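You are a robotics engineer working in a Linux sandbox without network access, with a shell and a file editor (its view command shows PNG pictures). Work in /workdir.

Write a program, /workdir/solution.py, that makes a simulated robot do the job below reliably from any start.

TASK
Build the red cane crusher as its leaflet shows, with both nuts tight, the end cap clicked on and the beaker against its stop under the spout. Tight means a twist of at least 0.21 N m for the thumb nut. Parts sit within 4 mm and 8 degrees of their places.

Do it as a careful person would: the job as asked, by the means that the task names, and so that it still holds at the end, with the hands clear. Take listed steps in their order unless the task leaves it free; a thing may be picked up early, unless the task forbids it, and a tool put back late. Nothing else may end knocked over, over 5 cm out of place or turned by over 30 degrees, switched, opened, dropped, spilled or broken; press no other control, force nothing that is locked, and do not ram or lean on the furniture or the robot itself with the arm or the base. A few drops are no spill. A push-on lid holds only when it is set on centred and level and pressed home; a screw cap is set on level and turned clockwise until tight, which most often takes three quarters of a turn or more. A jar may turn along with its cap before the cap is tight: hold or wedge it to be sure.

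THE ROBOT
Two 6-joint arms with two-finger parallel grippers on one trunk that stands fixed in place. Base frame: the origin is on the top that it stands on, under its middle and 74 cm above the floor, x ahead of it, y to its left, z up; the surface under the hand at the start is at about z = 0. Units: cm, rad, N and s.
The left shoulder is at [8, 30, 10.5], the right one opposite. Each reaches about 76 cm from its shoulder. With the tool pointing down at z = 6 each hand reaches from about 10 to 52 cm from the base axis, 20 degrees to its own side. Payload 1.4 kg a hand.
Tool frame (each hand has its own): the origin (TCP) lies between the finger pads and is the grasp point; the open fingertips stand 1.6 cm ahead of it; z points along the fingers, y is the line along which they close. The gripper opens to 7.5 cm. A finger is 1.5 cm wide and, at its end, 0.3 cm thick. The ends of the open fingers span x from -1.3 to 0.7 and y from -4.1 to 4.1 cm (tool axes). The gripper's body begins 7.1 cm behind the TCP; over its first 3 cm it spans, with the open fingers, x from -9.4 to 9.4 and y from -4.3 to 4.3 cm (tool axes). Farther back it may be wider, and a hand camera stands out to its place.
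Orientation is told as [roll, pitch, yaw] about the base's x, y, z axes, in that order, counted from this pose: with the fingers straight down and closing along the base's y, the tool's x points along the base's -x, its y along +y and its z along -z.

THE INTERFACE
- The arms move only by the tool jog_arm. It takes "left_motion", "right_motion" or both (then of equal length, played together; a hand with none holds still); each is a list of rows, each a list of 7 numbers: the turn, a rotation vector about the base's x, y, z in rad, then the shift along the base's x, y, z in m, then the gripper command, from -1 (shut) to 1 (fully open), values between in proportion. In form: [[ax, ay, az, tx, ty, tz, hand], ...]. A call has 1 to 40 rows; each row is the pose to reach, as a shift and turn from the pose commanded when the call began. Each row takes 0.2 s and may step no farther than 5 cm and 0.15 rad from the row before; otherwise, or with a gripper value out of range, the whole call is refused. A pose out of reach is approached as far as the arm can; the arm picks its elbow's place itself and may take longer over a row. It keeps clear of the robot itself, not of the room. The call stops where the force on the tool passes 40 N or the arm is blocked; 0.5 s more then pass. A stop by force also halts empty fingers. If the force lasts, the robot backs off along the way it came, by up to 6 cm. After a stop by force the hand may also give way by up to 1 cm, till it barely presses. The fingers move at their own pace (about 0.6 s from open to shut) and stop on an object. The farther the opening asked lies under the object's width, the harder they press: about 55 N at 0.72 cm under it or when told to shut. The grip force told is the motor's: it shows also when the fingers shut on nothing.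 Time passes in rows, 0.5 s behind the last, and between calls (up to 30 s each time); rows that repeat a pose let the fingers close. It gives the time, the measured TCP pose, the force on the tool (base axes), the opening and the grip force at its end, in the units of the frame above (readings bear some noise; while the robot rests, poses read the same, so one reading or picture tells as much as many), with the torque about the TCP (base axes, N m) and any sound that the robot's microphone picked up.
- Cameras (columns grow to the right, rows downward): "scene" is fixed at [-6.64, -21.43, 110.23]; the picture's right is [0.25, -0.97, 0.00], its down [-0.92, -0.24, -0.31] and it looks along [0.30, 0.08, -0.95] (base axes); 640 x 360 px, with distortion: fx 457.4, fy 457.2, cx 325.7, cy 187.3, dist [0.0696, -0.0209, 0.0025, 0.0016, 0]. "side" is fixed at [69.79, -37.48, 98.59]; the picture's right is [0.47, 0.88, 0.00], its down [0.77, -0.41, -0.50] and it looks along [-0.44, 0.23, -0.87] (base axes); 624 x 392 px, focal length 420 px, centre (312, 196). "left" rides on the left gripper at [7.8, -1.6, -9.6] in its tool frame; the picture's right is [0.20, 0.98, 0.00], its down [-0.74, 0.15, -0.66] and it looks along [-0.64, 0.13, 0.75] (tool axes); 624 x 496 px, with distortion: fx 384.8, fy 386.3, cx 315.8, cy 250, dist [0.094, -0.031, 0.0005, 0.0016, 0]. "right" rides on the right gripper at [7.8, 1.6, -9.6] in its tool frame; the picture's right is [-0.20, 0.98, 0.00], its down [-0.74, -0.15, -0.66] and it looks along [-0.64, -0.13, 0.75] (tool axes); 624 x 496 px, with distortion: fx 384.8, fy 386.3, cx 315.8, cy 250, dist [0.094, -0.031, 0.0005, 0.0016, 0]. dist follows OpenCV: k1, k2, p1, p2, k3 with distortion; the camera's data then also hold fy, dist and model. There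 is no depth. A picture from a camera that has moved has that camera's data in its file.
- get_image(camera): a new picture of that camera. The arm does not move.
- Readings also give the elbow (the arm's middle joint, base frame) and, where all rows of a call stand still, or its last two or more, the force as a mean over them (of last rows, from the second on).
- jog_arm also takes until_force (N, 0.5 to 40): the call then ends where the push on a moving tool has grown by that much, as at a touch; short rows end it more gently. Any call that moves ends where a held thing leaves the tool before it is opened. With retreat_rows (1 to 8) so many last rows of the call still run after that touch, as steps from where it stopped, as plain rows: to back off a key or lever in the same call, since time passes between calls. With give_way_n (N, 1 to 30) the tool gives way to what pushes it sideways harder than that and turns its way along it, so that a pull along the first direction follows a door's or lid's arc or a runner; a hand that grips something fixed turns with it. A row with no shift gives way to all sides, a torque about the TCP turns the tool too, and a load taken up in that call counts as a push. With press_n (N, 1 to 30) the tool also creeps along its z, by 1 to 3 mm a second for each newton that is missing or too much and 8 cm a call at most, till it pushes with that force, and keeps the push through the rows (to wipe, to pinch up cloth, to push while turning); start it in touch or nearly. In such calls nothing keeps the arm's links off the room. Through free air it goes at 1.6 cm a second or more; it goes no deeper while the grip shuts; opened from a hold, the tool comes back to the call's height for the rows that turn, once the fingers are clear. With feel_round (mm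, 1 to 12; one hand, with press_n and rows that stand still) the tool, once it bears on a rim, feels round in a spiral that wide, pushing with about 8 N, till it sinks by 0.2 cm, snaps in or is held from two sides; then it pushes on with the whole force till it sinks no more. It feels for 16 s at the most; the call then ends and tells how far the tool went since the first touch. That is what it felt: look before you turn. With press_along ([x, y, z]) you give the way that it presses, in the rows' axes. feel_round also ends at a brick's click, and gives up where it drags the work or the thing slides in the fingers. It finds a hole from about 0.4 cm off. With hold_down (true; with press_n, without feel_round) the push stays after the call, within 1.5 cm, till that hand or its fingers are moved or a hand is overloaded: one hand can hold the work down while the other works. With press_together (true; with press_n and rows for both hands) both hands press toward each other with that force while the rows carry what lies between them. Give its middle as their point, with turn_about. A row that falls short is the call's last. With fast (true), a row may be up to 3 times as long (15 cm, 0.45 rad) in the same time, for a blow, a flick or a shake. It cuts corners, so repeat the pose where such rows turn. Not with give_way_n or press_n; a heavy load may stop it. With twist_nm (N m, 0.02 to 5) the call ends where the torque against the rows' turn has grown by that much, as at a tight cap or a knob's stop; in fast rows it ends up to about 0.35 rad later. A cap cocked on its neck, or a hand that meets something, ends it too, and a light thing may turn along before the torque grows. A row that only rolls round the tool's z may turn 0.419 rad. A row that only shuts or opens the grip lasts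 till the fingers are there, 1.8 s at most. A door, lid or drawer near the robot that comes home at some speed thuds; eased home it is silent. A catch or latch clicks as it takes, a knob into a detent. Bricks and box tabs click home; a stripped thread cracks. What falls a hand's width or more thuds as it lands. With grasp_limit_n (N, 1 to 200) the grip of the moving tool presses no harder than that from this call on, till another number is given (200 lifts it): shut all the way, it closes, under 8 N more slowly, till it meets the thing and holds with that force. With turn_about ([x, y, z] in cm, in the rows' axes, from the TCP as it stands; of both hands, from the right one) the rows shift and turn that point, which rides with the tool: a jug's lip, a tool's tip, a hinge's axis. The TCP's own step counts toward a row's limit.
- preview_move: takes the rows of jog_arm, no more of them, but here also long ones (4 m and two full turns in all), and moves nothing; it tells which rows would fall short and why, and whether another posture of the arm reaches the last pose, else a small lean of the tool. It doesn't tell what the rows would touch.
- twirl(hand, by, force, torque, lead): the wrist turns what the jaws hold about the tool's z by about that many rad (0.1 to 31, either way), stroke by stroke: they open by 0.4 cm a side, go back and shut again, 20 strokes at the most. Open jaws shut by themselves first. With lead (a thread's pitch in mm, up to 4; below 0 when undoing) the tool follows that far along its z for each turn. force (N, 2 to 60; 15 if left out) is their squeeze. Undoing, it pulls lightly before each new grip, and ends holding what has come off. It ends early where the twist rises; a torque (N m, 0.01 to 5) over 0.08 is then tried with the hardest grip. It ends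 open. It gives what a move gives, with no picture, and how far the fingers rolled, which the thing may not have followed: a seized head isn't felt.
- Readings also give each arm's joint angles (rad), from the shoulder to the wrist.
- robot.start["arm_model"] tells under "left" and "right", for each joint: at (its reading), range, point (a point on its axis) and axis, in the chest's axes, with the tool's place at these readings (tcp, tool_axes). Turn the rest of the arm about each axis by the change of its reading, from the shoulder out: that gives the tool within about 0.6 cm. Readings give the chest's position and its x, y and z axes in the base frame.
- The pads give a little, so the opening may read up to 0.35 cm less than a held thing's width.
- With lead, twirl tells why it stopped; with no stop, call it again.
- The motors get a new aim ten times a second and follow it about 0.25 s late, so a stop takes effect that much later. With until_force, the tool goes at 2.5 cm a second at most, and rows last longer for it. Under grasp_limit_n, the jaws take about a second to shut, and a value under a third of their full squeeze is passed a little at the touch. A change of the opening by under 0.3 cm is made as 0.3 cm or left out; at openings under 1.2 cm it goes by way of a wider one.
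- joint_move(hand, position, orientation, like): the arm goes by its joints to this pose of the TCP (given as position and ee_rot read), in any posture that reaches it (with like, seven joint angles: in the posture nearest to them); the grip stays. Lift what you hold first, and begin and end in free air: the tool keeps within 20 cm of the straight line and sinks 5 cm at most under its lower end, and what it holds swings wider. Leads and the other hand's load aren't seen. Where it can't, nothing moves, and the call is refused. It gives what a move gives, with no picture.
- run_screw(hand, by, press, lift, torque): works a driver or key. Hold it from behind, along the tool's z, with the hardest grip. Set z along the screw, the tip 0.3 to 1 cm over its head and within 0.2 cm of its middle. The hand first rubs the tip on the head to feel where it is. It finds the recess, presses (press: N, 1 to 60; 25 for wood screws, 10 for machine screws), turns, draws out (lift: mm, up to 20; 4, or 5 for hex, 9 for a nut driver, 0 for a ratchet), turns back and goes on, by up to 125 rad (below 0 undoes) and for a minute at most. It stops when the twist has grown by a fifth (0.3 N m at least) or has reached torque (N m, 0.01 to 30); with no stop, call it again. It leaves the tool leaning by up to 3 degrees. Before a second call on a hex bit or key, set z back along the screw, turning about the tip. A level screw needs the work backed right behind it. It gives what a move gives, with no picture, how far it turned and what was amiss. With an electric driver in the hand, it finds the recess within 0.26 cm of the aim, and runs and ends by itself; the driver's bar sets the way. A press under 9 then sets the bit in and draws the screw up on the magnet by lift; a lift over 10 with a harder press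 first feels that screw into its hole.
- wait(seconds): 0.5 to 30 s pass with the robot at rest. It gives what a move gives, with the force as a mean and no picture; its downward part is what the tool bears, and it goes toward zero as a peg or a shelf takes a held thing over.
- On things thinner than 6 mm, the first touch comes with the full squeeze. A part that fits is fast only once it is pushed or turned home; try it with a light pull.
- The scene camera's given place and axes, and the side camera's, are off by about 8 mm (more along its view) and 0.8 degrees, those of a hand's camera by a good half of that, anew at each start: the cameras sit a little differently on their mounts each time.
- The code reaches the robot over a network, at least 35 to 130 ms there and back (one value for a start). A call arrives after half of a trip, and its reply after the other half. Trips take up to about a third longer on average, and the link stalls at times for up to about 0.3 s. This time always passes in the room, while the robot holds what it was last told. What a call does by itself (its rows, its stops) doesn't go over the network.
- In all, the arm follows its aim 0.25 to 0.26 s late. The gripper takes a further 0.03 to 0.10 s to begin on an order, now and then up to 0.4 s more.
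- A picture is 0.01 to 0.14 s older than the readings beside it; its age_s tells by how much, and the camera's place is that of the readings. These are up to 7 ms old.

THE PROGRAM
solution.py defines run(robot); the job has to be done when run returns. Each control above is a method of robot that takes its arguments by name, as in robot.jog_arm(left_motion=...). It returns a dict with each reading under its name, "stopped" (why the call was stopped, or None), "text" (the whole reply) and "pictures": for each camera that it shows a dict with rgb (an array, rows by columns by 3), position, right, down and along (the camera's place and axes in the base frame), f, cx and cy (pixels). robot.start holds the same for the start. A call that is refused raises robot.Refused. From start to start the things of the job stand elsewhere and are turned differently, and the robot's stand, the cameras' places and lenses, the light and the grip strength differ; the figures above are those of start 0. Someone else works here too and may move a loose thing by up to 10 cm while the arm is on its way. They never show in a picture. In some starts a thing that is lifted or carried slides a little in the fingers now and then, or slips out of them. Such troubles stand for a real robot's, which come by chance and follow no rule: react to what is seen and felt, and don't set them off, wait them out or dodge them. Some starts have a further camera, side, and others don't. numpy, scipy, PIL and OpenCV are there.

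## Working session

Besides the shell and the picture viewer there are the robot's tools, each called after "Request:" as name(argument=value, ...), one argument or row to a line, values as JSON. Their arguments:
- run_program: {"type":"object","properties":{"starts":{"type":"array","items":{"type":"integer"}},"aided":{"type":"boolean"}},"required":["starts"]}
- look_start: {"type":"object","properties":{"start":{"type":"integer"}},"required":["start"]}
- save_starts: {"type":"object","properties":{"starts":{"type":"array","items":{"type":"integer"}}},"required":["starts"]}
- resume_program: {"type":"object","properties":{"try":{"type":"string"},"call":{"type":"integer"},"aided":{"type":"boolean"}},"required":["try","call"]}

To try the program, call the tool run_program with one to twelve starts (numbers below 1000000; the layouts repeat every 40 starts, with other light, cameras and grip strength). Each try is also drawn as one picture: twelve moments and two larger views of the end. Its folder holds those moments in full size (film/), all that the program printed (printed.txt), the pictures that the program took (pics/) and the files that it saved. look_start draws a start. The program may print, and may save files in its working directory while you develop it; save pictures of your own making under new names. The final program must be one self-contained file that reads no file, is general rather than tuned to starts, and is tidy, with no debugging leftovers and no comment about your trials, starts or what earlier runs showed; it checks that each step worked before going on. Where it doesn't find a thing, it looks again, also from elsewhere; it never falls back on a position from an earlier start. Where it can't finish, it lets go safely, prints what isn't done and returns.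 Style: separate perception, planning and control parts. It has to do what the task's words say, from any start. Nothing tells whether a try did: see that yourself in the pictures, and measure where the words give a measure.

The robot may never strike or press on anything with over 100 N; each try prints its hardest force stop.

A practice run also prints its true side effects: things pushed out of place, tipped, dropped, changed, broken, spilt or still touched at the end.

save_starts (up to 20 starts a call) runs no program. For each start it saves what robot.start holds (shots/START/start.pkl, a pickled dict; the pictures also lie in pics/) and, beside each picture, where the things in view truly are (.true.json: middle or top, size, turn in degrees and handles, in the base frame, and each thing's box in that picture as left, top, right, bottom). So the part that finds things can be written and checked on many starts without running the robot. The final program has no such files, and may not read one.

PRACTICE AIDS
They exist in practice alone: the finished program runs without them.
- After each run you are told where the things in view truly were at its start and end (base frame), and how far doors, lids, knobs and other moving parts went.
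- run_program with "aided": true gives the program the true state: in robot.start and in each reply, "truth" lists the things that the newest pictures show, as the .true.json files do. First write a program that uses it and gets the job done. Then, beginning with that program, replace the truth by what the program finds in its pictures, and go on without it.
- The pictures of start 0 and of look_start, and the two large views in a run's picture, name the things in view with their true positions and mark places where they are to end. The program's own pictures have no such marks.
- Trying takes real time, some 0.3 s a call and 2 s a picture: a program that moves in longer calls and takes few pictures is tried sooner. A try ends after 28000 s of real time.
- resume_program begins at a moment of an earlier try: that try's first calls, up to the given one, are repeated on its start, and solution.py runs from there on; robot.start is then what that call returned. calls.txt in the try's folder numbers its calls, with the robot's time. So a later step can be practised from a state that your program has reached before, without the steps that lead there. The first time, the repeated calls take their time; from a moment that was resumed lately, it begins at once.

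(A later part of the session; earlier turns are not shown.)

```bash
cd /workdir && cat > tmp/g2.py <<'E'
__name__='x';exec(open('tmp/g1.py').read())
np.set_printoptions(precision=1)
for h,q,qo,b,cm,qb,qob in hit:
    if cm>2.5: continue
    t=table(h,q,qo)[0 if b else 1];k=min(t,key=t.get)
    if t[k]>(1.7 if b else 1.5):
        r,nm=parts(h);P,R=A[h].balls(q,r);nm=np.array(nm);F=A[h].frames(q)
        if b:
            ft=A[h].foot()[:3,3];mine=~np.isin(nm,['upper','fore']);d=norm(P-(ft-[0,0,4]))-R;i=np.flatnonzero(mine)[d[mine].argmin()]
            print('B',*map(str,k),round(t[k],1),'cm',cm,'| nearest to shoulder',nm[i],carry(inverse(F[6]),P[i]),'at',(P[i]-ft*[1,1,0])*[1,SIDE[h],1],'in link0',carry(inverse(F[0]),P[i])*[1,SIDE[h],1])
        else:
            r2,nm2=parts(OTHER[h]);P2,R2=A[OTHER[h]].balls(qo,r2);F2=A[OTHER[h]].frames(qo);D=norm(P[:,None]-P2)-R[:,None]-R2;i,j=np.unravel_index(D.argmin(),D.shape)
            L={'fore':2,'upper':1,'j5':3};a,c=L.get(nm[i],6),L.get(nm2[j],6)
            print('O',nm[i],nm2[j],round(t[k],1),'cm',cm,'| own',carry(inverse(F[a]),P[i]),'other in own',carry(inverse(F[a]),P2[j]),'own in other',carry(inverse(F2[c]),P[i]))
E
python3 tmp/g2.py | tail -n +3 | sed -e 's/  */ /g;s/\[ /[/g;s/ \]/]/g'
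```

```text
B finger upper 1.7 cm 0.4 | nearest to shoulder finger [-0.4 4.9 -5.9] at [7.8 -2.6 9.2] in link0 [7.7 3. -1.3]
B cam plate 4.4 cm 0.7 | nearest to shoulder cam [9. -1.8 -10.7] at [2.1 10.8 6.7] in link0 [9.5 5.4 -3.8]
B finger plate 4.0 cm 0.3 | nearest to shoulder cam [9. -1.8 -10.7] at [8.7 -36.7 10.4] in link0 [37.1 -7.1 -0.1]
B finger upper 2.0 cm 0.3 | nearest to shoulder finger [-6.4 -4.9 -5.9] at [2.6 7.6 8.] in link0 [7.1 3.8 -2.5]
O fore finger 2.4 cm 1.6 | own [-5.5 0. 3.] other in own [-2.2 5.1 6.8] own in other [-2.9 9.5 5.]
B finger upper 2.5 cm 0.9 | nearest to shoulder finger [-0.4 4.9 -5.9] at [-1.1 9.1 9.5] in link0 [8.8 -2.4 -1.]
O fore finger 3.1 cm 0.8 | own [-5.5 0. 3.] other in own [-3.7 7.1 5.8] own in other [7.6 -6. 4.4]
B motor bar 2.4 cm 0.7 | nearest to shoulder finger [-1.9 4.9 -5.9] at [6.6 -7.2 7.4] in link0 [7.9 5.8 -3.1]
B palm upper 2.6 cm 0.8 | nearest to shoulder finger [-0.4 -4.9 -5.9] at [4.3 7.4 10.1] in link0 [4.1 -7.6 -0.4]
O finger fore 1.9 cm 0.5 | own [-7.9 -4.9 -5.9] other in own [-12.7 -9. -10.2] own in other [-12.9 1.3 4.6]
B finger plate 4.0 cm 0.8 | nearest to shoulder cam [9. -1.8 -10.7] at [8.1 -37.7 0.9] in link0 [37.7 -8.2 -9.6]
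O fore finger 1.5 cm 0.6 | own [-6. 0. 16.] other in own [-0.2 -0.7 16.9] own in other [0.4 10.5 -3.4]
B finger upper 2.0 cm 0.6 | nearest to shoulder finger [0. -4.5 -3.2] at [3.9 7.7 9.1] in link0 [7.6 4. -1.4]
O finger fore 1.5 cm 0.4 | own [0. -4.5 -3.2] other in own [5.4 -6.5 -2.8] own in other [-11.5 -0.3 18.4]
B finger plate 1.9 cm 0.9 | nearest to shoulder finger [0.7 3.9 1.5] at [-4.5 7.9 3.7] in link0 [6.6 6.3 -6.8]
O fore finger 2.6 cm 0.7 | own [-5.5 0. 3.] other in own [-9.9 6.9 1.3] own in other [-11.6 3.6 1.5]
B finger plate 2.6 cm 0.3 | nearest to shoulder finger [-7.9 -4.9 -5.9] at [3. 9.9 9.] in link0 [10.3 -0.3 -1.5]
B finger plate 3.1 cm 0.6 | nearest to shoulder finger [-4.1 4.7 -4.4] at [2.4 11.1 6.6] in link0 [10.5 4.4 -3.9]
B cam plate 2.1 cm 0.6 | nearest to shoulder cam [9. -1.8 -10.7] at [3.1 10.9 4.3] in link0 [11.4 0.3 -6.2]
O finger fore 2.9 cm 1.2 | own [-7.9 4.9 -5.9] other in own [-12.6 8.2 0.6] own in other [-7.9 -7.6 6.3]
B finger foot 1.9 cm 0.4 | nearest to shoulder finger [0.1 -4. -0.1] at [6.7 -1.5 4.4] in link0 [5.3 4.3 -6.1]
B finger plate 2.9 cm 1.0 | nearest to shoulder finger [-7.9 -4.9 -5.9] at [5. 8.4 8.8] in link0 [9.4 -2.6 -1.7]
B cam upper 1.8 cm 0.5 | nearest to shoulder cam [9. -1.8 -10.7] at [5.3 -6.5 6.9] in link0 [8.3 1.1 -3.6]
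O fore finger 4.2 cm 0.8 | own [-5.5 0. 3.] other in own [-5.5 -9.9 4.] own in other [-15.2 -4.5 0.8]
B finger plate 2.5 cm 0.5 | nearest to shoulder finger [-0.4 -4.9 -5.9] at [0.9 11.2 8.3] in link0 [10.1 4.9 -2.2]
O fore finger 3.7 cm 1.2 | own [-5.5 0. 3.] other in own [-5.6 -8.7 3.3] own in other [1.4 -12.5 1.2]
O fore finger 2.7 cm 1.0 | own [-6. 0. 12.] other in own [-7.4 7.1 12.8] own in other [-11.9 -7.1 -0.2]
B cam foot 2.8 cm 0.3 | nearest to shoulder cam [9. 1.8 -10.7] at [5.6 -7.1 5.3] in link0 [8. -4.1 -5.2]
B finger upper 1.7 cm 0.6 | nearest to shoulder finger [-0.4 4.9 -5.9] at [6.9 4.8 10.8] in link0 [8.4 1.2 0.3]
B finger upper 3.0 cm 0.4 | nearest to shoulder finger [-7.9 4.9 -5.9] at [2.7 8.3 7.2] in link0 [7.9 3.8 -3.3]
O finger fore 1.8 cm 0.3 | own [0.7 3.9 1.5] other in own [6.6 6.5 2.5] own in other [-11.7 -2. 2.7]
B finger plate 4.1 cm 0.7 | nearest to shoulder finger [0. -4.5 -3.2] at [6.5 -8.2 8.] in link0 [9.2 -5. -2.5]
O upper finger 2.1 cm 1.2 | own [0. -0. 26.4] other in own [4.1 -5.4 24.7] own in other [-3.5 1.4 7.2]
O palm fore 2.1 cm 0.7 | own [-8.2 1.1 -7.2] other in own [-14.8 2. -2.5] own in other [-7.4 -7.2 6.3]
O j5 fore 3.1 cm 0.5 | own [-8. 0. 7.4] other in own [-15.6 -4.7 14.1] own in other [-5.4 -10.5 -0.8]
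B finger plate 3.4 cm 0.5 | nearest to shoulder finger [0.2 4.4 -2.3] at [6.2 8.2 6.6] in link0 [8.8 5.5 -3.9]
B finger upper 2.1 cm 0.5 | nearest to shoulder finger [-0.4 -4.9 -5.9] at [3.8 6.8 10.3] in link0 [4.7 -6.3 -0.2]
O finger fore 2.0 cm 0.6 | own [-0.4 4.9 -5.9] other in own [4.2 9.4 -10.3] own in other [-12.2 -3. 0.4]
B finger upper 2.0 cm 0.4 | nearest to shoulder finger [-1.9 4.5 -3.2] at [6.1 -6.2 8.9] in link0 [8.3 -2.5 -1.6]
O fore finger 3.9 cm 0.5 | own [-5.5 0. 3.] other in own [-3.2 -8.2 4.5] own in other [2.1 9.2 8.1]
O finger fore 2.2 cm 1.8 | own [0.6 4. 0.3] other in own [4.8 9.5 1.2] own in other [-9. -6. 1.7]
```

```bash
cd /workdir && grep -n "TRUNK\|FOOT_PLATES" src/*.py | cut -c1-170; cat > tmp/g3.py <<'E'
__name__='x';exec(open('tmp/g1.py').read())
from scipy.optimize import minimize
def prep(h,q,qo):
    r,nm=parts(h);P,R=A[h].balls(q,r);nm=np.array(nm);ft=A[h].foot()[:3,3]
    t,two=table(h,q,qo);mine=nm!='upper'
    rad=np.min([norm(P[mine,:2]-[6,s*30]) for s in(1,-1)],0)
    r2,nm2=parts(OTHER[h]);P2,R2=A[OTHER[h]].balls(qo,r2);big=R>.45
    D=norm(P[big][:,None]-P2)-R[big][:,None]-R2;n=len(r)
    e=n+2;idx=np.flatnonzero(big)
    elbow=min(D[:,e].min(),D[list(idx).index(e)].min());fore=min(D[:,e:e+6].min(),D[np.isin(idx,range(e,e+6))].min())
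    return dict(rad=rad,z=P[mine,2],R=R[mine],upper=min(v for k,v in t.items() if k[1]=='upper'),foot=min(v for k,v in t.items() if k[1]=='foot'),rest=min(v for k,v in t.items() if k[1] in('midfoot','mast','head')),bar=min(v for k,v in t.items() if k[1] in('bar','plate')),other=D.min(),elbow=elbow,fore=fore)
H=[(prep(h,q,qo),b,cm) for h,q,qo,b,cm,_,_ in hit if cm<2.5];Fr=[prep(*f) for f in free]
def tub(d,r,z0,z1):
    a=d['rad']-r;b=np.abs(d['z']-(z0+z1)/2)-(z1-z0)/2;return (np.hypot(np.maximum(a,0),np.maximum(b,0))+np.minimum(np.maximum(a,b),0)-d['R']).min()
def body(d,r,z0,z1,pu,pf): return min(tub(d,r,z0,z1),d['upper']-pu,d['foot']-pf,d['rest']-1.2,d['bar'])
for v in [(0,5,6,1,1.2),(7,6,13,1.5,1.2),(7.5,6,13,1.5,1.2),(8,7,12,1.5,1.2),(8,6,13,1.5,1.2),(8.5,7,12,1.5,1.5),(8.5,6,13,1.8,1.5),(9,7,12,1.8,1.5),(9,6,14,1.8,1.5),(9,8,11,1.8,1.5)]:
    g=np.array([body(d,*v) for d,b,cm in H if b]);f=np.array([body(d,*v) for d in Fr])
    print(v,'hits',np.percentile(g,[50,90,97,100]).round(1),'free',np.percentile(f,[1,5,15]).round(1))
for p,e,fo in [(2.8,2.8,2.8),(2,4,2.8),(2.3,4.3,3),(2.8,4.5,3.3)]:
    fn=lambda d:min(d['other']-p,d['elbow']-e,d['fore']-fo)
    print((p,e,fo),np.percentile([fn(d) for d,b,cm in H if not b],[50,90,97,100]).round(1))
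meta=pickle.load(open('runs/029_start55/meta.pkl','rb'));L=meta[-1]['last'];q={h:NOM[h].joints_for(pose(L[h+'_position'],rpy(L[h+'_ee_rot']))) for h in HANDS}
d=prep('right',q['right'],q['left']);print({k:round(v,1) for k,v in d.items() if np.ndim(v)==0},tub(d,8.5,7,12),q['right'])
S,V=ck_scene('029_start55/ck_*_end');M=Arm('right');M.values=V['right'];print(M.values[:6]/DEG,M.values[18:]);d=prep('right',M.true_joints(q['right'],.3),q['left']);print({k:round(v,1) for k,v in d.items() if np.ndim(v)==0},tub(d,8.5,7,12))
E
python3 tmp/g3.py | tail -n +3 | sed 's/np.float64//g'
```

```text
src/b_arm.py:18:FOOT_PLATES = [block((2.3, 9.7), (20 * side, 40 * side), (-1, 0.4)) for side in (1, -1)]
src/b_arm.py:19:TRUNK = FOOT_PLATES + [tube(4.2, -1, 8, at=(6, 30)), tube(4.2, -1, 8, at=(6, -30)), tube(5.3, -1, 8.5),
src/f_find.py:213:        return [solid for solid in self.solids(self.parts) + TRUNK[:-1] if solid.at[2, 3] + solid.half[2] > 3.2]
src/f_find.py:316:    known = scene.solids() + TRUNK
src/f_find.py:421:    return min(solid.distance(point * [1, 1, 0]) for solid in FOOT_PLATES) < 2
src/h_path.py:10:        solids = list(solids) + TRUNK
src/h_path.py:13:        self.is_trunk = np.arange(len(solids)) >= len(solids) - len(TRUNK)
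src/h_plan.py:261:    kind, tall = part.kind, standing(scene.solids([part]) + TRUNK)
src/h_plan.py:279:    spots = free_spots(scene, standing(scene.solids([part]) + TRUNK), 4)
(0, 5, 6, 1, 1.2) hits [-1.2  0.8  2.3  4. ] free [-4.4 -2.9 -1.4]
(7, 6, 13, 1.5, 1.2) hits [-1.7  0.2  2.   3.1] free [-4.4 -2.9 -1.6]
(7.5, 6, 13, 1.5, 1.2) hits [-1.8 -0.1  1.5  2.8] free [-4.4 -2.9 -1.6]
(8, 7, 12, 1.5, 1.2) hits [-1.8 -0.2  1.5  2.3] free [-4.4 -2.9 -1.6]
(8, 6, 13, 1.5, 1.2) hits [-1.9 -0.3  1.3  2.3] free [-4.4 -2.9 -1.7]
(8.5, 7, 12, 1.5, 1.5) hits [-1.9 -0.3  1.2  1.9] free [-4.4 -3.  -1.7]
(8.5, 6, 13, 1.8, 1.5) hits [-2.1 -0.6  1.1  1.8] free [-4.4 -3.  -1.9]
(9, 7, 12, 1.8, 1.5) hits [-2.2 -0.6  0.9  1.5] free [-4.4 -3.  -1.9]
(9, 6, 14, 1.8, 1.5) hits [-2.3 -0.8  0.8  1.3] free [-4.4 -3.1 -2.1]
(9, 8, 11, 1.8, 1.5) hits [-1.9 -0.4  1.   1.9] free [-4.4 -3.  -1.8]
(2.8, 2.8, 2.8) [-2.7 -0.9  0.1  1.4]
(2, 4, 2.8) [-2.4 -0.9 -0.3  0.9]
(2.3, 4.3, 3) [-2.6 -1.2 -0.6  0.6]
(2.8, 4.5, 3.3) [-3.  -1.6 -0.8  0.1]
{'upper': (2.1), 'foot': (3.2), 'rest': (13.0), 'bar': (2.4), 'other': (37.7), 'elbow': (41.0), 'fore': (41.0)} -1.1040919927167918 [ 0.32 -0.1   2.45  1.2   1.44  1.11]
[-0.01  0.46 -0.51 -3.26  1.09 -0.79] [ 0.   -0.01 -0.   -0.88 -0.01  0.21]
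{'upper': (2.9), 'foot': (3.9), 'rest': (13.0), 'bar': (2.1), 'other': (38.0), 'elbow': (41.6), 'fore': (41.6)} -0.36613912634184687
```

```bash
cd /workdir && cat src/h_plan.py | sed -n '235,300p'; cat fk.sh; grep -n "failed_in" src/*.py dev/fake.py
```

```text
            put = self._merged(self.efforts(let_go, [0.1 * Z]))
            take = self._merged(self.efforts(lying, [0.1 * Z])) if falls else put
            yield (let_go, lying), put + 0.3 + 0.5 * falls + 0.3 * (lying[2, 2] < 0.99), take + 0.3


def plan_leg(arms, scene, seat):
    """The first leg of the easiest way to fill a seat."""
    legs, trouble = [], Lost(f"no {seat.kind.name} is to be found")
    for part in sorted(scene.loose(seat.kind), key=lambda each: norm(each.middle() - scene.base.middle()) - 99 * each.frame.at[2, 2]):
        if not any(leg.effort < 4.5 for leg in legs):
            handling = Handling(arms, scene, part)
            try:
                legs.append(handling.first_leg(seat))
            except Trouble as latest:
                trouble = latest
            if part.kind.shape.size < 3 and all(leg.effort > 20 for leg in legs):
                legs.append(handling.grabbing_leg())
            if part.kind in ROLLS and all(leg.effort > 20 for leg in legs):
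                legs.append(handling.dragging_leg())
    if all(np.isinf(leg.effort) for leg in legs):
        raise trouble
    return min(legs, key=lambda leg: leg.effort)


def rests_for(scene, part):
    """Poses in which a part may be let go on the table, each with the pose in which it then lies."""
    kind, tall = part.kind, standing(scene.solids([part]) + TRUNK)
    axis = X if kind.fold == 1 else Y
    for spot in free_spots(scene, tall, 8 if kind.fold == 1 else 5):
        for tilts, angle in itertools.product(kind.puts, np.arange(8) * np.pi / 4):
            if tilts[0] or not angle or kind.fold == 1:
                turns = [rot_about(Z, angle) @ rot_about(axis, tilt * DEG) for tilt in tilts]
                rest = [kind.resting(turn, spot, spot[2] + 0.05) for turn in turns]
                corners = spot + 1.08 * (carry(rest[0], kind.corners) - spot)
                inside = carry(rest[0], kind.balls[:, :3])
                if (min((solid.distance(inside) - kind.balls[:, 3]).min() for solid in tall) > 1.4
                        and (kind.fold != 1 or np.abs(scene.ground(corners) - spot[2]).max() < 0.3)):
                    yield rest


def topples_for(scene, part, rng):
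    """Like the rests, but with the part turned anyhow; those from which it topples least come first."""
    kind, turns = part.kind, Rotation.random(400, rng).as_matrix()
    heights = turns[:, 2] @ kind.centre - (kind.corners @ turns[:, 2].T).min(0)
    spots = free_spots(scene, standing(scene.solids([part]) + TRUNK), 4)
    for turn, spot in zip(turns[np.argsort(heights)], itertools.cycle(spots)):
        if kind is not PLATE or turn[2, 2] > 0.5:
            yield kind.resting(turn, spot, spot[2] + 0.05), kind.resting(rot_about(X, 30 * DEG), spot, spot[2])


def standing(solids):
    """The solids that stand out above the boards."""
    return [solid for solid in solids if solid.at[2, 3] + solid.half @ np.abs(solid.at[2, :3]) > 1.5]


def free_spots(scene, tall, count):
    """Level places on the table with room for a hand round them, well apart from each other."""
    y = scene.base.frame.at[1, 3]
    points = Chart((12, 46), (y - 50, y + 52), 2.0).points(0.0).reshape(-1, 3)
    room = np.min([solid.distance(points + z * Z) for solid in tall for z in (1.5, 7)], 0)
    near = np.array([norm(points[:, :2] - (6, 30 * side)) for side in (1, -1)])
    merit = np.minimum(room, 11) - 0.25 * np.abs(near - 36).min(0) - 0.1 * np.maximum(near.max(0) - 50, 0)
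    spots = []
    for k in np.argsort(-merit):
        if len(spots) < count and room[k] > 3.5 and all(norm(points[k, :2] - spot[:2]) > 11 for spot in spots):
            levels = scene.levels(points[k], 3.2)
#!/bin/bash
# fk.sh [starts] : offline planner harness on two cores
cd /workdir; L=${@:-$(ls tmp/G*.pkl | tr -dc '0-9\n' | sort -n)}
echo $L | tr ' ' '\n' | MALLOC_TRIM_THRESHOLD_=300000000 MALLOC_MMAP_THRESHOLD_=300000000 xargs -P2 -n1 python3 dev/fake.py 2>&1 | sort -n | cut -c1-330
src/b_arm.py:34:        self.failed_in = []
src/h_plan.py:70:    failed = sum(4 * np.exp(-(travel_between(q[-1], bad) / 0.4) ** 2) for bad in space.arm.failed_in)
src/l_build.py:34:            arm.failed_in.clear()
src/l_build.py:139:            self.arms[self.tried[0]].failed_in.append(self.tried[1])
```

```bash
cd /workdir && cat > tmp/ed4.py <<'E'
exec(open('/workdir/dev/sub.py').read())
sub('b_arm','''                       block((-8, 4.5), (-23, 23), (-1, 12))]
''','''                       block((-8, 4.5), (-23, 23), (-1, 12))]
GUARDED = TRUNK + [tube(6.6, 7.2, 12, at=(6, 30 * side)) for side in (1, -1)]
BODY, OTHER_ARM = "robot's body", "other arm"
''')
sub('b_arm','''    joints' sag per N m, and the steps of the camera's mount and of the arm's foot."""''','''    joints' sag per N m, and the steps of the camera's mount and of the arm's foot. For the step at hand it keeps the
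    postures in which it failed, and by how much it is to shy from the robot's own parts."""''')
sub('b_arm','''        self.failed_in = []
''','''        self.start_afresh()

    def start_afresh(self):
        self.failed_in, self.shy = [], {BODY: 0.0, OTHER_ARM: 0.0}
''')
sub('b_arm','[[-5.5, 0, 3, 4.6]]','[[-5.5, 0, 3, 5.8]]')
sub('l_build','arm.failed_in.clear()','arm.start_afresh()')
sub('h_path','list(solids) + TRUNK','list(solids) + GUARDED')
sub('h_path','len(solids) - len(TRUNK)','len(solids) - len(GUARDED)')
sub('h_path','''            pad = 1.2 * (self.is_trunk & self.round)
''','''            pad = (1.2 + shy[BODY]) * (self.is_trunk & self.round)
''')
sub('h_path','''        wrist, upper = self.groups[-3], self.groups[-1]
''','''        wrist, upper, shy = self.groups[-3], self.groups[-1], self.arm.shy
''')
sub('h_path','''(points[:, upper], radii[upper]), 1.0),
                                           (large, self.other_arm, 2.8)):''','''(points[:, upper], radii[upper]), 1.4 + shy[BODY]),
                                           (large, self.other_arm, 2.8 + shy[OTHER_ARM])):''')
sub('h_plan','+ TRUNK','+ GUARDED',0)
sub('i_drive','''            if stopped:
                self.aim[hand], self.wish[hand] = self.read(hand), self.joints(hand)
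''','''            if stopped:
                for what in BODY, OTHER_ARM:
                    self.arms[hand].shy[what] += 1.0 * (f"meet the {what}" in reply["text"])
                self.aim[hand], self.wish[hand] = self.read(hand), self.joints(hand)
''')
sub('i_drive','''        stopped = self.play(hand, postures + [way[-1]], opening) or self.true_up(hand)
        if stopped:
''','''        stopped = self.play(hand, postures + [way[-1]], opening) or self.true_up(hand)
        if stopped:
            reached = travel_between(np.array(postures), self.joints(hand)).argmin()
            if "reach" in stopped and reached > 1:
                self.play(hand, postures[max(reached - 4, 0):reached][::-1])
''')
sub('l_build','''        with contextlib.suppress(Trouble):
            for hand in HANDS:
                if hand in self.held and not self.holds(hand):
                    self.forget(self.let_go(hand))
                self.withdraw(hand)
            self.check_base()
''','''        for hand in HANDS:
            with contextlib.suppress(Trouble):
                if hand in self.held and not self.holds(hand):
                    self.forget(self.let_go(hand))
                self.withdraw(hand)
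        with contextlib.suppress(Trouble):
            self.check_base()
''')
E
python3 tmp/ed4.py; cat > tmp/e10.py <<'E'
def run(robot):
    robot=Spy(robot);W=resume(robot,'029_start55/ck_288');p=W.held['right']
    for k in range(6):
        try: W.withdraw('right');print('ok',W.drive.tool('right')[:3,3],W.arms['right'].shy);W.put_aside('right');print('put',p.middle());break
        except Trouble as e: print(e,W.drive.tool('right')[:3,3],W.arms['right'].shy)
E
./mk.sh tmp/e10.py; tail -3 runs/029_start55/calls.txt; grep -n "def resume" -A3 dev/devrun.py | cut -c1-100 >/dev/null
```

```text
289 640.8 s get_image
290 644.1 s jog_arm
291 645.5 s jog_arm
```

Request:
resume_program(
  try="029_start55",
  call=288,
  aided=true,
)

```text
start 55: the program ran to its end; ended at 647 s after 6 calls; force stops 0; side effects: crush roll0 is still touched; picture: runs/031_start55/film.png
truly, at the start (base frame, cm): crusher base middle [26.5, -5.9, 9.3], turned -25.0 degrees; juice beaker middle [26.5, 14.0, 3.6], turned -90.0 degrees; brass bush middle [15.9, 26.0, 0.9], turned -170.0 degrees; brass bush middle [29.8, 26.5, 2.1], turned -90.0 degrees; brass bush middle [21.4, 33.1, 2.1], turned 96.0 degrees; brass bush middle [27.0, 37.2, 2.1], turned 1.0 degrees; brass bush middle [45.2, 8.6, 1.0], turned 1.0 degrees; long roll middle [49.6, 24.6, 2.1], turned -31.0 degrees; short roll middle [44.9, 25.8, 3.3], turned 177.0 degrees; short roll middle [33.2, 12.6, 6.9], turned 96.0 degrees; spacer sleeve middle [33.9, -43.4, 5.4], turned -93.0 degrees; spacer sleeve middle [33.6, -49.1, 5.4], turned -93.0 degrees; top plate middle [41.7, -38.6, 2.6], turned -93.0 degrees; gear middle [28.2, -28.3, 2.2], turned -93.0 degrees; gear middle [27.6, -38.4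, 2.2], turned -98.0 degrees; gear middle [25.6, -51.1, 2.2], turned 115.0 degrees
truly, at the end (base frame, cm): crusher base middle [26.5, -5.9, 9.3], turned -25.0 degrees; juice beaker middle [26.5, 14.0, 3.6], turned -90.0 degrees; brass bush middle [15.9, 26.0, 0.9], turned -170.0 degrees; brass bush middle [28.5, -1.5, 9.1], turned -88.0 degrees; brass bush middle [29.9, -5.8, 9.1], turned -46.0 degrees; brass bush middle [31.3, 42.0, 0.9], turned 3.0 degrees; brass bush middle [24.3, -3.2, 9.1], turned -51.0 degrees; brass bush middle [45.2, 8.6, 1.0], turned 1.0 degrees; long roll middle [14.0, -21.3, 2.2], turned -133.0 degrees; short roll middle [47.0, 26.0, 2.1], turned -5.0 degrees; short roll middle [33.2, 12.6, 6.9], turned 96.0 degrees; spacer sleeve middle [33.9, -43.4, 5.4], turned -93.0 degrees; spacer sleeve middle [33.6, -49.1, 5.4], turned -93.0 degrees; top plate middle [41.7, -38.6, 2.6], turned -93.0 degrees; gear middle [28.2, -28.3, 2.2], turned -93.0 degrees; gear middle [27.6, -38.4, 2.2], turned -98.0 degrees
the right arm stopped on its way (right hand out of reach, approached as far as the arm can) [ 13.91 -21.03   2.64] {"robot's body": 1.0, 'other arm': 0.0}
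the right arm stopped on its way (right hand out of reach, approached as far as the arm can) [ 13.91 -21.03   2.64] {"robot's body": 2.0, 'other arm': 0.0}
the right arm stopped on its way (right hand out of reach, approached as far as the arm can) [ 13.91 -21.03   2.64] {"robot's body": 3.0, 'other arm': 0.0}
the right arm stopped on its way (right hand out of reach, approached as far as the arm can) [ 13.91 -21.03   2.64] {"robot's body": 4.0, 'other arm': 0.0}
the right arm stopped on its way (right hand out of reach, approached as far as the arm can) [ 13.91 -21.03   2.64] {"robot's body": 5.0, 'other arm': 0.0}
the right arm stopped on its way (right hand out of reach, approached as far as the arm can) [ 13.91 -21.03   2.64] {"robot's body": 6.0, 'other arm': 0.0}
```

```bash
cd /workdir && cat > tmp/e10.py <<'E'
def run(robot):
    import re
    robot=Spy(robot);W=resume(robot,'029_start55/ck_288');D=W.drive;A=D.drawn['right'];t=A.tool(D.aim['right']);print(t[:3].round(2).tolist(),D.opening('right'),D.asked['right'])
    def pv(step):
        r=robot.r.preview_move(right_motion=[[*step[:3],*(np.array(step[3:])/100),2*D.asked['right']/7.5-1]])['text'];m=re.findall(r'short by ([\d.]+)',r);return m[0] if m else 'ok'
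    for L in (0.3,1,3,6):
        print(L,[(n,pv([0,0,0,*(L*np.array(d))])) for n,d in dict(up=Z,dn=-Z,x=X,mx=-X,y=Y,my=-Y,away=unit([8,9,0]),au=unit([8,9,9])).items()])
    print([(k,s,pv(np.eye(6)[k]*s)) for k in range(3) for s in(-.06,.06)])
    way=W.space('right').way_out(D.joints('right'),1.5,W.rng);print([W.arms['right'].tool(q)[:3,3].round(1).tolist() for q in way],W.space('right').clearance(np.array(way)))
    q=D.joints('right');aim=W.arms['right'].read_joints(q,D.load['right'])-D.give('right',q);print(step_between(t,A.tool(aim)),pv(step_between(t,A.tool(aim))))
E
./mk.sh tmp/e10.py
```

```text
(no output)
```

Request:
resume_program(
  try="029_start55",
  call=288,
  aided=true,
)

```text
start 55: the program ran to its end; ended at 643 s after 39 calls; force stops 0; side effects: crush roll0 is still touched; picture: runs/032_start55/film.png
truly, at the start (base frame, cm): crusher base middle [26.5, -5.9, 9.3], turned -25.0 degrees; juice beaker middle [26.5, 14.0, 3.6], turned -90.0 degrees; brass bush middle [15.9, 26.0, 0.9], turned -170.0 degrees; brass bush middle [29.8, 26.5, 2.1], turned -90.0 degrees; brass bush middle [21.4, 33.1, 2.1], turned 96.0 degrees; brass bush middle [27.0, 37.2, 2.1], turned 1.0 degrees; brass bush middle [45.2, 8.6, 1.0], turned 1.0 degrees; long roll middle [49.6, 24.6, 2.1], turned -31.0 degrees; short roll middle [44.9, 25.8, 3.3], turned 177.0 degrees; short roll middle [33.2, 12.6, 6.9], turned 96.0 degrees; spacer sleeve middle [33.9, -43.4, 5.4], turned -93.0 degrees; spacer sleeve middle [33.6, -49.1, 5.4], turned -93.0 degrees; top plate middle [41.7, -38.6, 2.6], turned -93.0 degrees; gear middle [28.2, -28.3, 2.2], turned -93.0 degrees; gear middle [27.6, -38.4, 2.2], turned -98.0 degrees; gear middle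 [25.6, -51.1, 2.2], turned 115.0 degrees
truly, at the end (base frame, cm): crusher base middle [26.5, -5.9, 9.3], turned -25.0 degrees; juice beaker middle [26.5, 14.0, 3.6], turned -90.0 degrees; brass bush middle [15.9, 26.0, 0.9], turned -170.0 degrees; brass bush middle [28.5, -1.5, 9.1], turned -88.0 degrees; brass bush middle [29.9, -5.8, 9.1], turned -46.0 degrees; brass bush middle [31.3, 42.0, 0.9], turned 3.0 degrees; brass bush middle [24.3, -3.2, 9.1], turned -51.0 degrees; brass bush middle [45.2, 8.6, 1.0], turned 1.0 degrees; long roll middle [14.0, -21.3, 2.2], turned -133.0 degrees; short roll middle [47.0, 26.0, 2.1], turned -5.0 degrees; short roll middle [33.2, 12.6, 6.9], turned 96.0 degrees; spacer sleeve middle [33.9, -43.4, 5.4], turned -93.0 degrees; spacer sleeve middle [33.6, -49.1, 5.4], turned -93.0 degrees; top plate middle [41.7, -38.6, 2.6], turned -93.0 degrees; gear middle [28.2, -28.3, 2.2], turned -93.0 degrees; gear middle [27.6, -38.4, 2.2], turned -98.0 degrees
[[-0.62, 0.66, -0.41, 13.47], [0.73, 0.68, 0.0, -21.03], [0.28, -0.3, -0.91, 3.1]] 4.22 3.2800000000000002
0.3 [('up', '0.3'), ('dn', 'ok'), ('x', 'ok'), ('mx', '0.3'), ('y', 'ok'), ('my', '0.3'), ('away', 'ok'), ('au', 'ok')]
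1 [('up', '1.1'), ('dn', 'ok'), ('x', 'ok'), ('mx', '1.0'), ('y', 'ok'), ('my', '1.0'), ('away', 'ok'), ('au', 'ok')]
3 [('up', '3.1'), ('dn', 'ok'), ('x', 'ok'), ('mx', '3.0'), ('y', 'ok'), ('my', '3.0'), ('away', 'ok'), ('au', 'ok')]
6 [('up', '6.1'), ('dn', 'ok'), ('x', 'ok'), ('mx', '6.0'), ('y', 'ok'), ('my', '6.0'), ('away', 'ok'), ('au', 'ok')]
[(0, -0.06, '0.0'), (0, 0.06, 'ok'), (1, -0.06, 'ok'), (1, 0.06, '0.0'), (2, -0.06, '0.0'), (2, 0.06, 'ok')]
[[13.9, -21.0, 2.6], [14.7, -21.0, 7.1]] [-0.02  1.88]
[ 0.01  0.03 -0.   -0.56  0.07  0.44] 0.8
```

```bash
cd /workdir && cat > tmp/ed5.py <<'E'
exec(open('/workdir/dev/sub.py').read())
sub('i_drive','''        self.sounds = []
''','''        self.sounds, self.halted = [], set()
''')
sub('i_drive','''        """Aims at one posture after the other, 0.2 s each. Returns why the arm stopped early, or None."""
''','''        """Aims at one posture after the other, 0.2 s each. Returns why the arm stopped early, or None. After such a
        stop, the arm takes its load up again by and by."""
''')
sub('i_drive','''        aims = self.arms[hand].read_joints(postures, self.load[hand]) - self.give(hand, postures)
''','''        ramp = min(len(postures), 6) if hand in self.halted else 1
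        shares = np.minimum(np.arange(1, len(postures) + 1) / ramp, 1)[:, None]
        aims = self.arms[hand].read_joints(postures, self.load[hand]) - shares * self.give(hand, postures)
        self.halted.discard(hand)
''')
sub('i_drive','''                self.aim[hand], self.wish[hand] = self.read(hand), self.joints(hand)
''','''                self.aim[hand], self.wish[hand] = self.read(hand), self.joints(hand)
                self.halted.add(hand)
''')
E
python3 tmp/ed5.py; cat > tmp/e10.py <<'E'
def run(robot):
    robot=Spy(robot);W=resume(robot,'029_start55/ck_288');p=W.held['right']
    for k in range(6):
        try: W.withdraw('right');print('ok',W.drive.tool('right')[:3,3],W.arms['right'].shy);W.put_aside('right');print('put',p.middle());break
        except Trouble as e: print(e,W.drive.tool('right')[:3,3],W.arms['right'].shy)
E
./mk.sh tmp/e10.py
```

```text
(no output)
```

Request:
resume_program(
  try="029_start55",
  call=288,
  aided=true,
)

```text
start 55: the program ran to its end; ended at 664 s after 13 calls; force stops 0; side effects: none; picture: runs/033_start55/film.png
truly, at the start (base frame, cm): crusher base middle [26.5, -5.9, 9.3], turned -25.0 degrees; juice beaker middle [26.5, 14.0, 3.6], turned -90.0 degrees; brass bush middle [15.9, 26.0, 0.9], turned -170.0 degrees; brass bush middle [29.8, 26.5, 2.1], turned -90.0 degrees; brass bush middle [21.4, 33.1, 2.1], turned 96.0 degrees; brass bush middle [27.0, 37.2, 2.1], turned 1.0 degrees; brass bush middle [45.2, 8.6, 1.0], turned 1.0 degrees; long roll middle [49.6, 24.6, 2.1], turned -31.0 degrees; short roll middle [44.9, 25.8, 3.3], turned 177.0 degrees; short roll middle [33.2, 12.6, 6.9], turned 96.0 degrees; spacer sleeve middle [33.9, -43.4, 5.4], turned -93.0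 degrees; spacer sleeve middle [33.6, -49.1, 5.4], turned -93.0 degrees; top plate middle [41.7, -38.6, 2.6], turned -93.0 degrees; gear middle [28.2, -28.3, 2.2], turned -93.0 degrees; gear middle [27.6, -38.4, 2.2], turned -98.0 degrees; gear middle [25.6, -51.1, 2.2], turned 115.0 degrees
truly, at the end (base frame, cm): crusher base middle [26.5, -5.9, 9.3], turned -25.0 degrees; juice beaker middle [26.5, 14.0, 3.6], turned -90.0 degrees; brass bush middle [15.9, 26.0, 0.9], turned -170.0 degrees; brass bush middle [28.5, -1.5, 9.1], turned -88.0 degrees; brass bush middle [29.9, -5.8, 9.1], turned -46.0 degrees; brass bush middle [31.3, 42.0, 0.9], turned 3.0 degrees; brass bush middle [24.3, -3.2, 9.1], turned -51.0 degrees; brass bush middle [45.2, 8.6, 1.0], turned 1.0 degrees; long roll middle [13.6, 14.4, 2.1], turned -90.0 degrees; short roll middle [47.0, 26.0, 2.1], turned -5.0 degrees; short roll middle [33.2, 12.6, 6.9], turned 96.0 degrees; spacer sleeve middle [33.9, -43.4, 5.4], turned -93.0 degrees; spacer sleeve middle [33.6, -49.1, 5.4], turned -93.0 degrees; top plate middle [41.7, -38.6, 2.6], turned -93.0 degrees; gear middle [28.2, -28.3, 2.2], turned -93.0 degrees; gear middle [27.6, -38.4, 2.2], turned -98.0 degrees
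the right arm stopped on its way (right hand out of reach, approached as far as the arm can) [ 13.91 -21.03   2.64] {"robot's body": 1.0, 'other arm': 0.0}
the right arm stopped on its way (right hand out of reach, approached as far as the arm can) [ 13.91 -21.03   2.64] {"robot's body": 2.0, 'other arm': 0.0}
ok [ 16.45 -20.41   5.86] {"robot's body": 2.0, 'other arm': 0.0}
put [14.   13.82  2.19]
```

```bash
cd /workdir && ./tr.sh 029 900 | grep -A1 "start7[38]"; grep -n "gear\|missing" runs/029_start45/log.txt | sed -e 's/  */ /g;s/\[ /[/g' | cut -c1-120 | head -30; ./lg.sh 029_start78 13 14 "^measure|  v0|^ v0|^sighted|^twist|^at g|^to go|^slide" 110 | head -60
```

```text
-- 029_start73
 1 16: gear is not where it was; 1 18: right arm stopped on its way (right hand out of reach, approached as far as arm can); 1 18: right arm stopped on its way (stopped in row 6 (right hand): held thing left tool; commanded pose is now measured one); 1 18: right arm cannot reach along its line; 1 18: end cap does not go in;
--
-- 029_start78
 1 0: bush is not where it was; 1 5: left arm stopped on its way (stopped in row 31 (left hand): held thing left tool; commanded pose is now measured one); 2 13: thumb nut has slipped from fingers; 1 16: left arm stopped on its way (stopped in row 5 (left hand): held thing left tool; commanded pose is now measured one);
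20:inspect [17.85 -50.39 2.3 ] 48 3 gear 233.55 0.73
21:ok gear [17.49 -50.48 2.19] 234 0.73 0
24:inspect [25.11 -36.86 2.3 ] 54 3 gear 169.59 0.63
27:inspect [25.77 -28.28 2.3 ] 56 3 gear 245.98 0.75
28:ok gear [25.31 -28.53 2.19] 246 0.75 0
32:inspect [55.47 35.41 0.9 ] 59 3 gear 41.66 0.67
33:inspect [51.51 -8.48 2.3 ] 62 3 gear 32.77 0.53
34:inspect [25.11 52.9 2.3 ] 65 3 gear 37.44 0.48
35:inspect [57.12 -33.56 0.9 ] 65 3 gear -0.07 0.4
36:inspect [40.95 52.9 2.3 ] 68 3 gear 26.06 0.46
37:inspect [59.76 -33.89 0.9 ] 68 3 gear 1.69 0.41
38:inspect [55.47 -58.97 2.3 ] 71 4 gear -28.38 0.29
39:inspect [17.19 24.85 2.3 ] 74 3 gear -14.56 0.35
40:inspect [14.88 46.96 3.3 ] 76 3 gear -124.4 0.09
41:inspect [16.2 42.67 3.3 ] 78 3 gear -86.31 0.18
42:inspect [52.83 -45.11 0.9 ] 81 3 gear -48.55 0.26
43:inspect [9.6 23.86 2.3 ] 83 3 gear -48.56 0.28
44:inspect [25.35 -36.99 2.05] 83 5 gear 234.51 0.62
45:inspect [25.44 -36.89 2.3 ] 107 7 gear 234.55 0.62
46:inspect [59.76 -34.58 2.3 ] 107 3 gear -0.96 0.4
47:inspect [55.47 -33.26 0.9 ] 109 4 gear -64.12 0.16
48:inspect [24.78 54.19 2.3 ] 109 4 gear 21.7 0.44
49:inspect [51.51 -8.84 2.3 ] 109 3 gear 32.96 0.53
50:inspect [58.77 35.38 0.9 ] 109 3 gear 6.32 0.45
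51:inspect [59.76 -47.12 0.9 ] 109 3 gear -53.99 0.22
52:inspect [7.95 22.18 2.3 ] 109 3 gear -41.56 0.31
53:inspect [8.28 -35.9 2.3 ] 109 3 gear -27.37 0.32
54:inspect [14.22 54.19 2.3 ] 111 3 gear -69.22 0.25
55:inspect [21.15 27.13 2.3 ] 111 5 gear -154.1 0.14
56:inspect [9.93 27.13 0.9 ] 111 4 gear -78.51 0.23
LEG 13 thumb nut right [22.35 -27.27 1.93] 22.5 (0, 0, 1.0) False None 1.53
closed thumb nut -0.1 46.2
TROUBLE the thumb nut has slipped from the fingers
 ! 742 jog_arm [('stopped', 'stopped in row 1 (right hand): the held thing left the tool; the commanded pose i
TROUBLE the thumb nut has slipped from the fingers
inspect [22.12 -27.35 2.38] 3 3 thumb nut 222.64 1.26
ok thumb nut [22.07 -27.4 1.93] 223 1.26 0
plan thumb nut 0.6 1.0
LEG 13 thumb nut right [22.07 -27.4 1.93] 22.5 (0, 0, 1.0) False None 1.54
closed thumb nut -0.03 49.0
hold 0.93 [0.19 -0.23 -0.08 -0.01 0.03 -0.01]
side view 0.74 144
hold 0.92 [0.02 0.39 -0.01 0.03 -0. -0.01]
off [0.07 0.1 2.3] tilt [-0.72 0.38] yaw 82.76
peck 0.75 0.04 [0.01 -0.03 0.] [1.9, 1.7, 3.8] 2.87
VERIFY thumb nut 0.83 142.91 [-0.01 0.05 0.03] [-0.01 -0.27] 82.4
stroke right 120.0 22.49 2.34
nut [0.1 -0.02 -0.06] 0.82
nut [-0. -0.15 0.07] 0.79
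nut [-0.01 0.02 -0.] 0.64
nut [0.03 -0.01 -0.] 0.49
nut [-0. -0.03 -0.03] 0.36
nut [0.02 0.02 0.01] 0.21
 ! 888 jog_arm [('stopped', 'stopped in row 11 (right hand): the torque grew by the amount asked; the commande
nut [-0. -0. 0.01] 0.09
== checkpoint 906 s14 t=1992 cpu=238
real 3849
plan gear 1.4 2.0
```

```bash
cd /workdir && cat > tmp/s2.py <<'E'
import re,glob,os
for d in sorted(glob.glob('/workdir/runs/02[6-9]_start*')):
    f=d+'/log.txt'
    if not os.path.exists(f): continue
    L=open(f).read().split('\n');oks=[(l.split('[')[0][3:].strip(),[float(x) for x in l.split('[')[1].split(']')[0].split()]) for l in L if l.startswith('ok ')];seen=set()
    for i,l in enumerate(L):
        m=re.match(r'inspect \[(.*)\] \d+ \d+ (\D+) (\S+) (\S+)',l)
        if m and not L[i+1].startswith('ok') and float(m[3])>130 and float(m[4])>.5:
            p=[float(x) for x in m[1].split()];later=[k for k,q in oks if abs(q[0]-p[0])+abs(q[1]-p[1])<2.5]
            print(os.path.basename(d),m[2],p[:2],m[3],m[4],'later ok:',later)
E
python3 tmp/s2.py; sed -n '/^def accept/,/^def by_a/p' src/f_find.py; grep -n "no gear" -B3 -A12 runs/029_start45/log.txt | grep -v "^.*measure\| v0" | sed -e 's/  */ /g;s/\[ /[/g' | cut -c1-100 | tail -16
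```

```text
026_start2 crank [50.19, 51.13] 137.9 0.74 later ok: []
026_start2 bush [41.81, 64.32] 142.91 0.83 later ok: ['bush', 'bush', 'bush', 'bush', 'bush', 'bush', 'bush', 'bush', 'bush']
026_start22 short roll [16.2, 57.1] 161.3 0.76 later ok: ['short roll']
026_start22 short roll [17.19, 58.09] 139.67 0.71 later ok: ['short roll']
026_start4 crank [48.87, 17.64] 137.69 0.73 later ok: []
027_start0 short roll [47.22, 9.76] 137.95 0.75 later ok: []
027_start0 short roll [47.55, 4.15] 186.68 0.81 later ok: []
027_start0 short roll [7.29, -22.44] 132.16 0.69 later ok: []
027_start0 short roll [5.64, -20.46] 131.78 0.69 later ok: []
027_start0 long roll [8.61, 23.2] 168.44 0.76 later ok: ['short roll']
027_start0 long roll [51.51, -20.3] 211.29 1.06 later ok: []
027_start0 short roll [47.22, 9.77] 189.54 0.88 later ok: []
027_start0 long roll [50.52, -17.29] 132.45 0.83 later ok: []
027_start0 short roll [47.22, 9.78] 191.2 0.87 later ok: []
027_start0 short roll [47.22, 9.8] 132.05 0.74 later ok: []
027_start0 short roll [47.88, 4.19] 162.69 0.81 later ok: []
027_start0 short roll [47.22, 9.47] 175.04 0.86 later ok: []
027_start0 short roll [46.89, 9.83] 133.39 0.72 later ok: []
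027_start18 crank [47.88, -23.26] 136.63 0.76 later ok: []
027_start18 crank [49.86, 12.05] 136.32 0.72 later ok: []
027_start18 bush [43.59, -2.53] 143.68 0.84 later ok: ['bush']
027_start18 short roll [46.56, -19.03] 130.26 0.94 later ok: []
027_start18 short roll [6.3, -38.14] 139.01 0.73 later ok: []
027_start18 short roll [6.3, -37.52] 149.81 0.65 later ok: []
027_start18 short roll [6.3, 23.51] 173.63 0.76 later ok: []
027_start18 short roll [52.17, -43.8] 151.57 0.71 later ok: []
027_start18 short roll [56.13, -43.8] 142.19 0.67 later ok: []
027_start18 short roll [49.53, 4.69] 131.47 1.13 later ok: []
027_start18 short roll [6.3, 23.17] 136.9 0.74 later ok: []
027_start22 short roll [16.2, 57.03] 164.09 0.77 later ok: ['short roll']
027_start22 crank [27.09, 12.48] 159.4 0.8 later ok: []
027_start22 crank [44.58, 23.04] 165.59 1.31 later ok: []
027_start31 bush [15.87, 14.75] 131.55 0.86 later ok: ['bush']
028_start22 crank [27.09, 12.71] 155.12 0.68 later ok: []
028_start22 crank [34.35, 13.04] 165.13 0.59 later ok: []
028_start31 bush [15.87, 14.42] 132.26 0.86 later ok: ['bush']
028_start36 top plate [29.78, 12.58] 180.87 1.32 later ok: []
028_start36 top plate [32.04, 11.46] 164.82 0.89 later ok: []
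028_start38 short roll [30.39, 8.09] 143.0 1.15 later ok: []
028_start38 short roll [47.22, 2.15] 168.0 1.44 later ok: []
028_start38 short roll [7.95, -36.37] 162.55 1.14 later ok: []
028_start38 short roll [46.23, 28.31] 192.48 1.31 later ok: []
028_start38 short roll [58.44, 40.19] 166.82 0.76 later ok: []
028_start38 short roll [54.36, 45.88] 156.53 0.78 later ok: ['short roll', 'short roll', 'short roll', 'short roll', 'short roll', 'short roll', 'short roll', 'short roll', 'short roll', 'short roll', 'short roll', 'short roll', 'short roll']
028_start38 short roll [59.1, 43.46] 131.6 0.83 later ok: []
029_start43 crank [25.77, -16.96] 131.61 0.65 later ok: []
029_start43 crank [29.07, -13.33] 155.01 0.62 later ok: []
029_start43 crank [26.29, -12.58] 280.21 0.65 later ok: ['crank']
029_start45 gear [25.11, -36.86] 169.59 0.63 later ok: ['gear']
029_start45 crank [55.8, 19.57] 133.68 0.83 later ok: []
029_start45 gear [25.35, -36.99] 234.51 0.62 later ok: ['gear']
029_start45 gear [25.44, -36.89] 234.55 0.62 later ok: ['gear']
029_start45 gear [6.63, -20.72] 143.11 0.75 later ok: []
029_start45 gear [25.32, -37.03] 234.47 0.62 later ok: ['gear']
029_start45 gear [25.44, -36.94] 130.13 0.57 later ok: ['gear']
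029_start78 short roll [38.64, -1.02] 142.98 1.5 later ok: []
029_start78 short roll [53.16, 45.18] 141.2 0.72 later ok: ['short roll']
029_start78 short roll [49.86, 46.17] 148.95 0.75 later ok: []
029_start78 short roll [54.28, 44.84] 155.7 0.61 later ok: ['short roll']
def accept(scene, match, fit, evidence):
    """Adds a match's part to the scene if it is good enough and has room there."""
    part = match.part
    if match.fit > fit and match.evidence > evidence and has_room(scene, part):
        part.frame = Frame(grounded(scene, part.kind, part.frame.at), doubt(3 * DEG, 0.2))
        scene.parts.append(part)
        log("ok", part.kind.name, part.middle(), round(match.evidence), match.fit, round(np.arccos(0.999999 * part.frame.at[2, 2]) / DEG))
        return True
    return False


def find_plain_parts(scene, pictures, xs, ys, on_crusher=False):
    """Adds the missing parts that pictures of a zone show beyond doubt. Returns the spots at which others may lie."""
    spots = spots_in(scene, pictures, xs, ys, on_crusher)
    for sign, spot in spots[:80]:
        kinds = kinds_at(scene, sign, spot)
        if kinds and sign != "ribbed":
            match = identify(scene, pictures, spot, kinds, sign != "red")
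            accept(scene, match, 0.62 if sign in ("thin", "thick") else 0.72, 70)
    return spots
545-inspect [9.93 -27.04 2.3 ] 53 2 gear 4.3 0.41
546-inspect [11.25 45.23 3.3 ] 53 3 gear -71.73 0.21
547-inspect [55.53 -34.33 3.03] 58 5 gear -20.83 0.36
548:TROUBLE no gear is to be found
551-miss left [-0.38 0.5 -0.08 -0.38 0.11 -0.23] [0.3, 0.5, -0.6]
552-inspect [53.16 0.68 2.3 ] 27 3 gear 41.69 0.58
553-inspect [25.44 -36.94 2.3 ] 30 3 gear 244.49 0.72
554-ok gear [25.32 -37.07 2.19] 244 0.72 0
555-plan gear 0.3 2.4
556-LEG 16 gear right [25.32 -37.07 2.19] 22.5 (0, 0, 1.6) False None 2.71
557-sighted gear [0.02 0.07 -0.02] 0.57
558-sighted gear [-0.01 0.08 0.01] 0.55
559-at grasp [-0.01 -0.02 0.07]
560-closed gear -0.25 40.4
```

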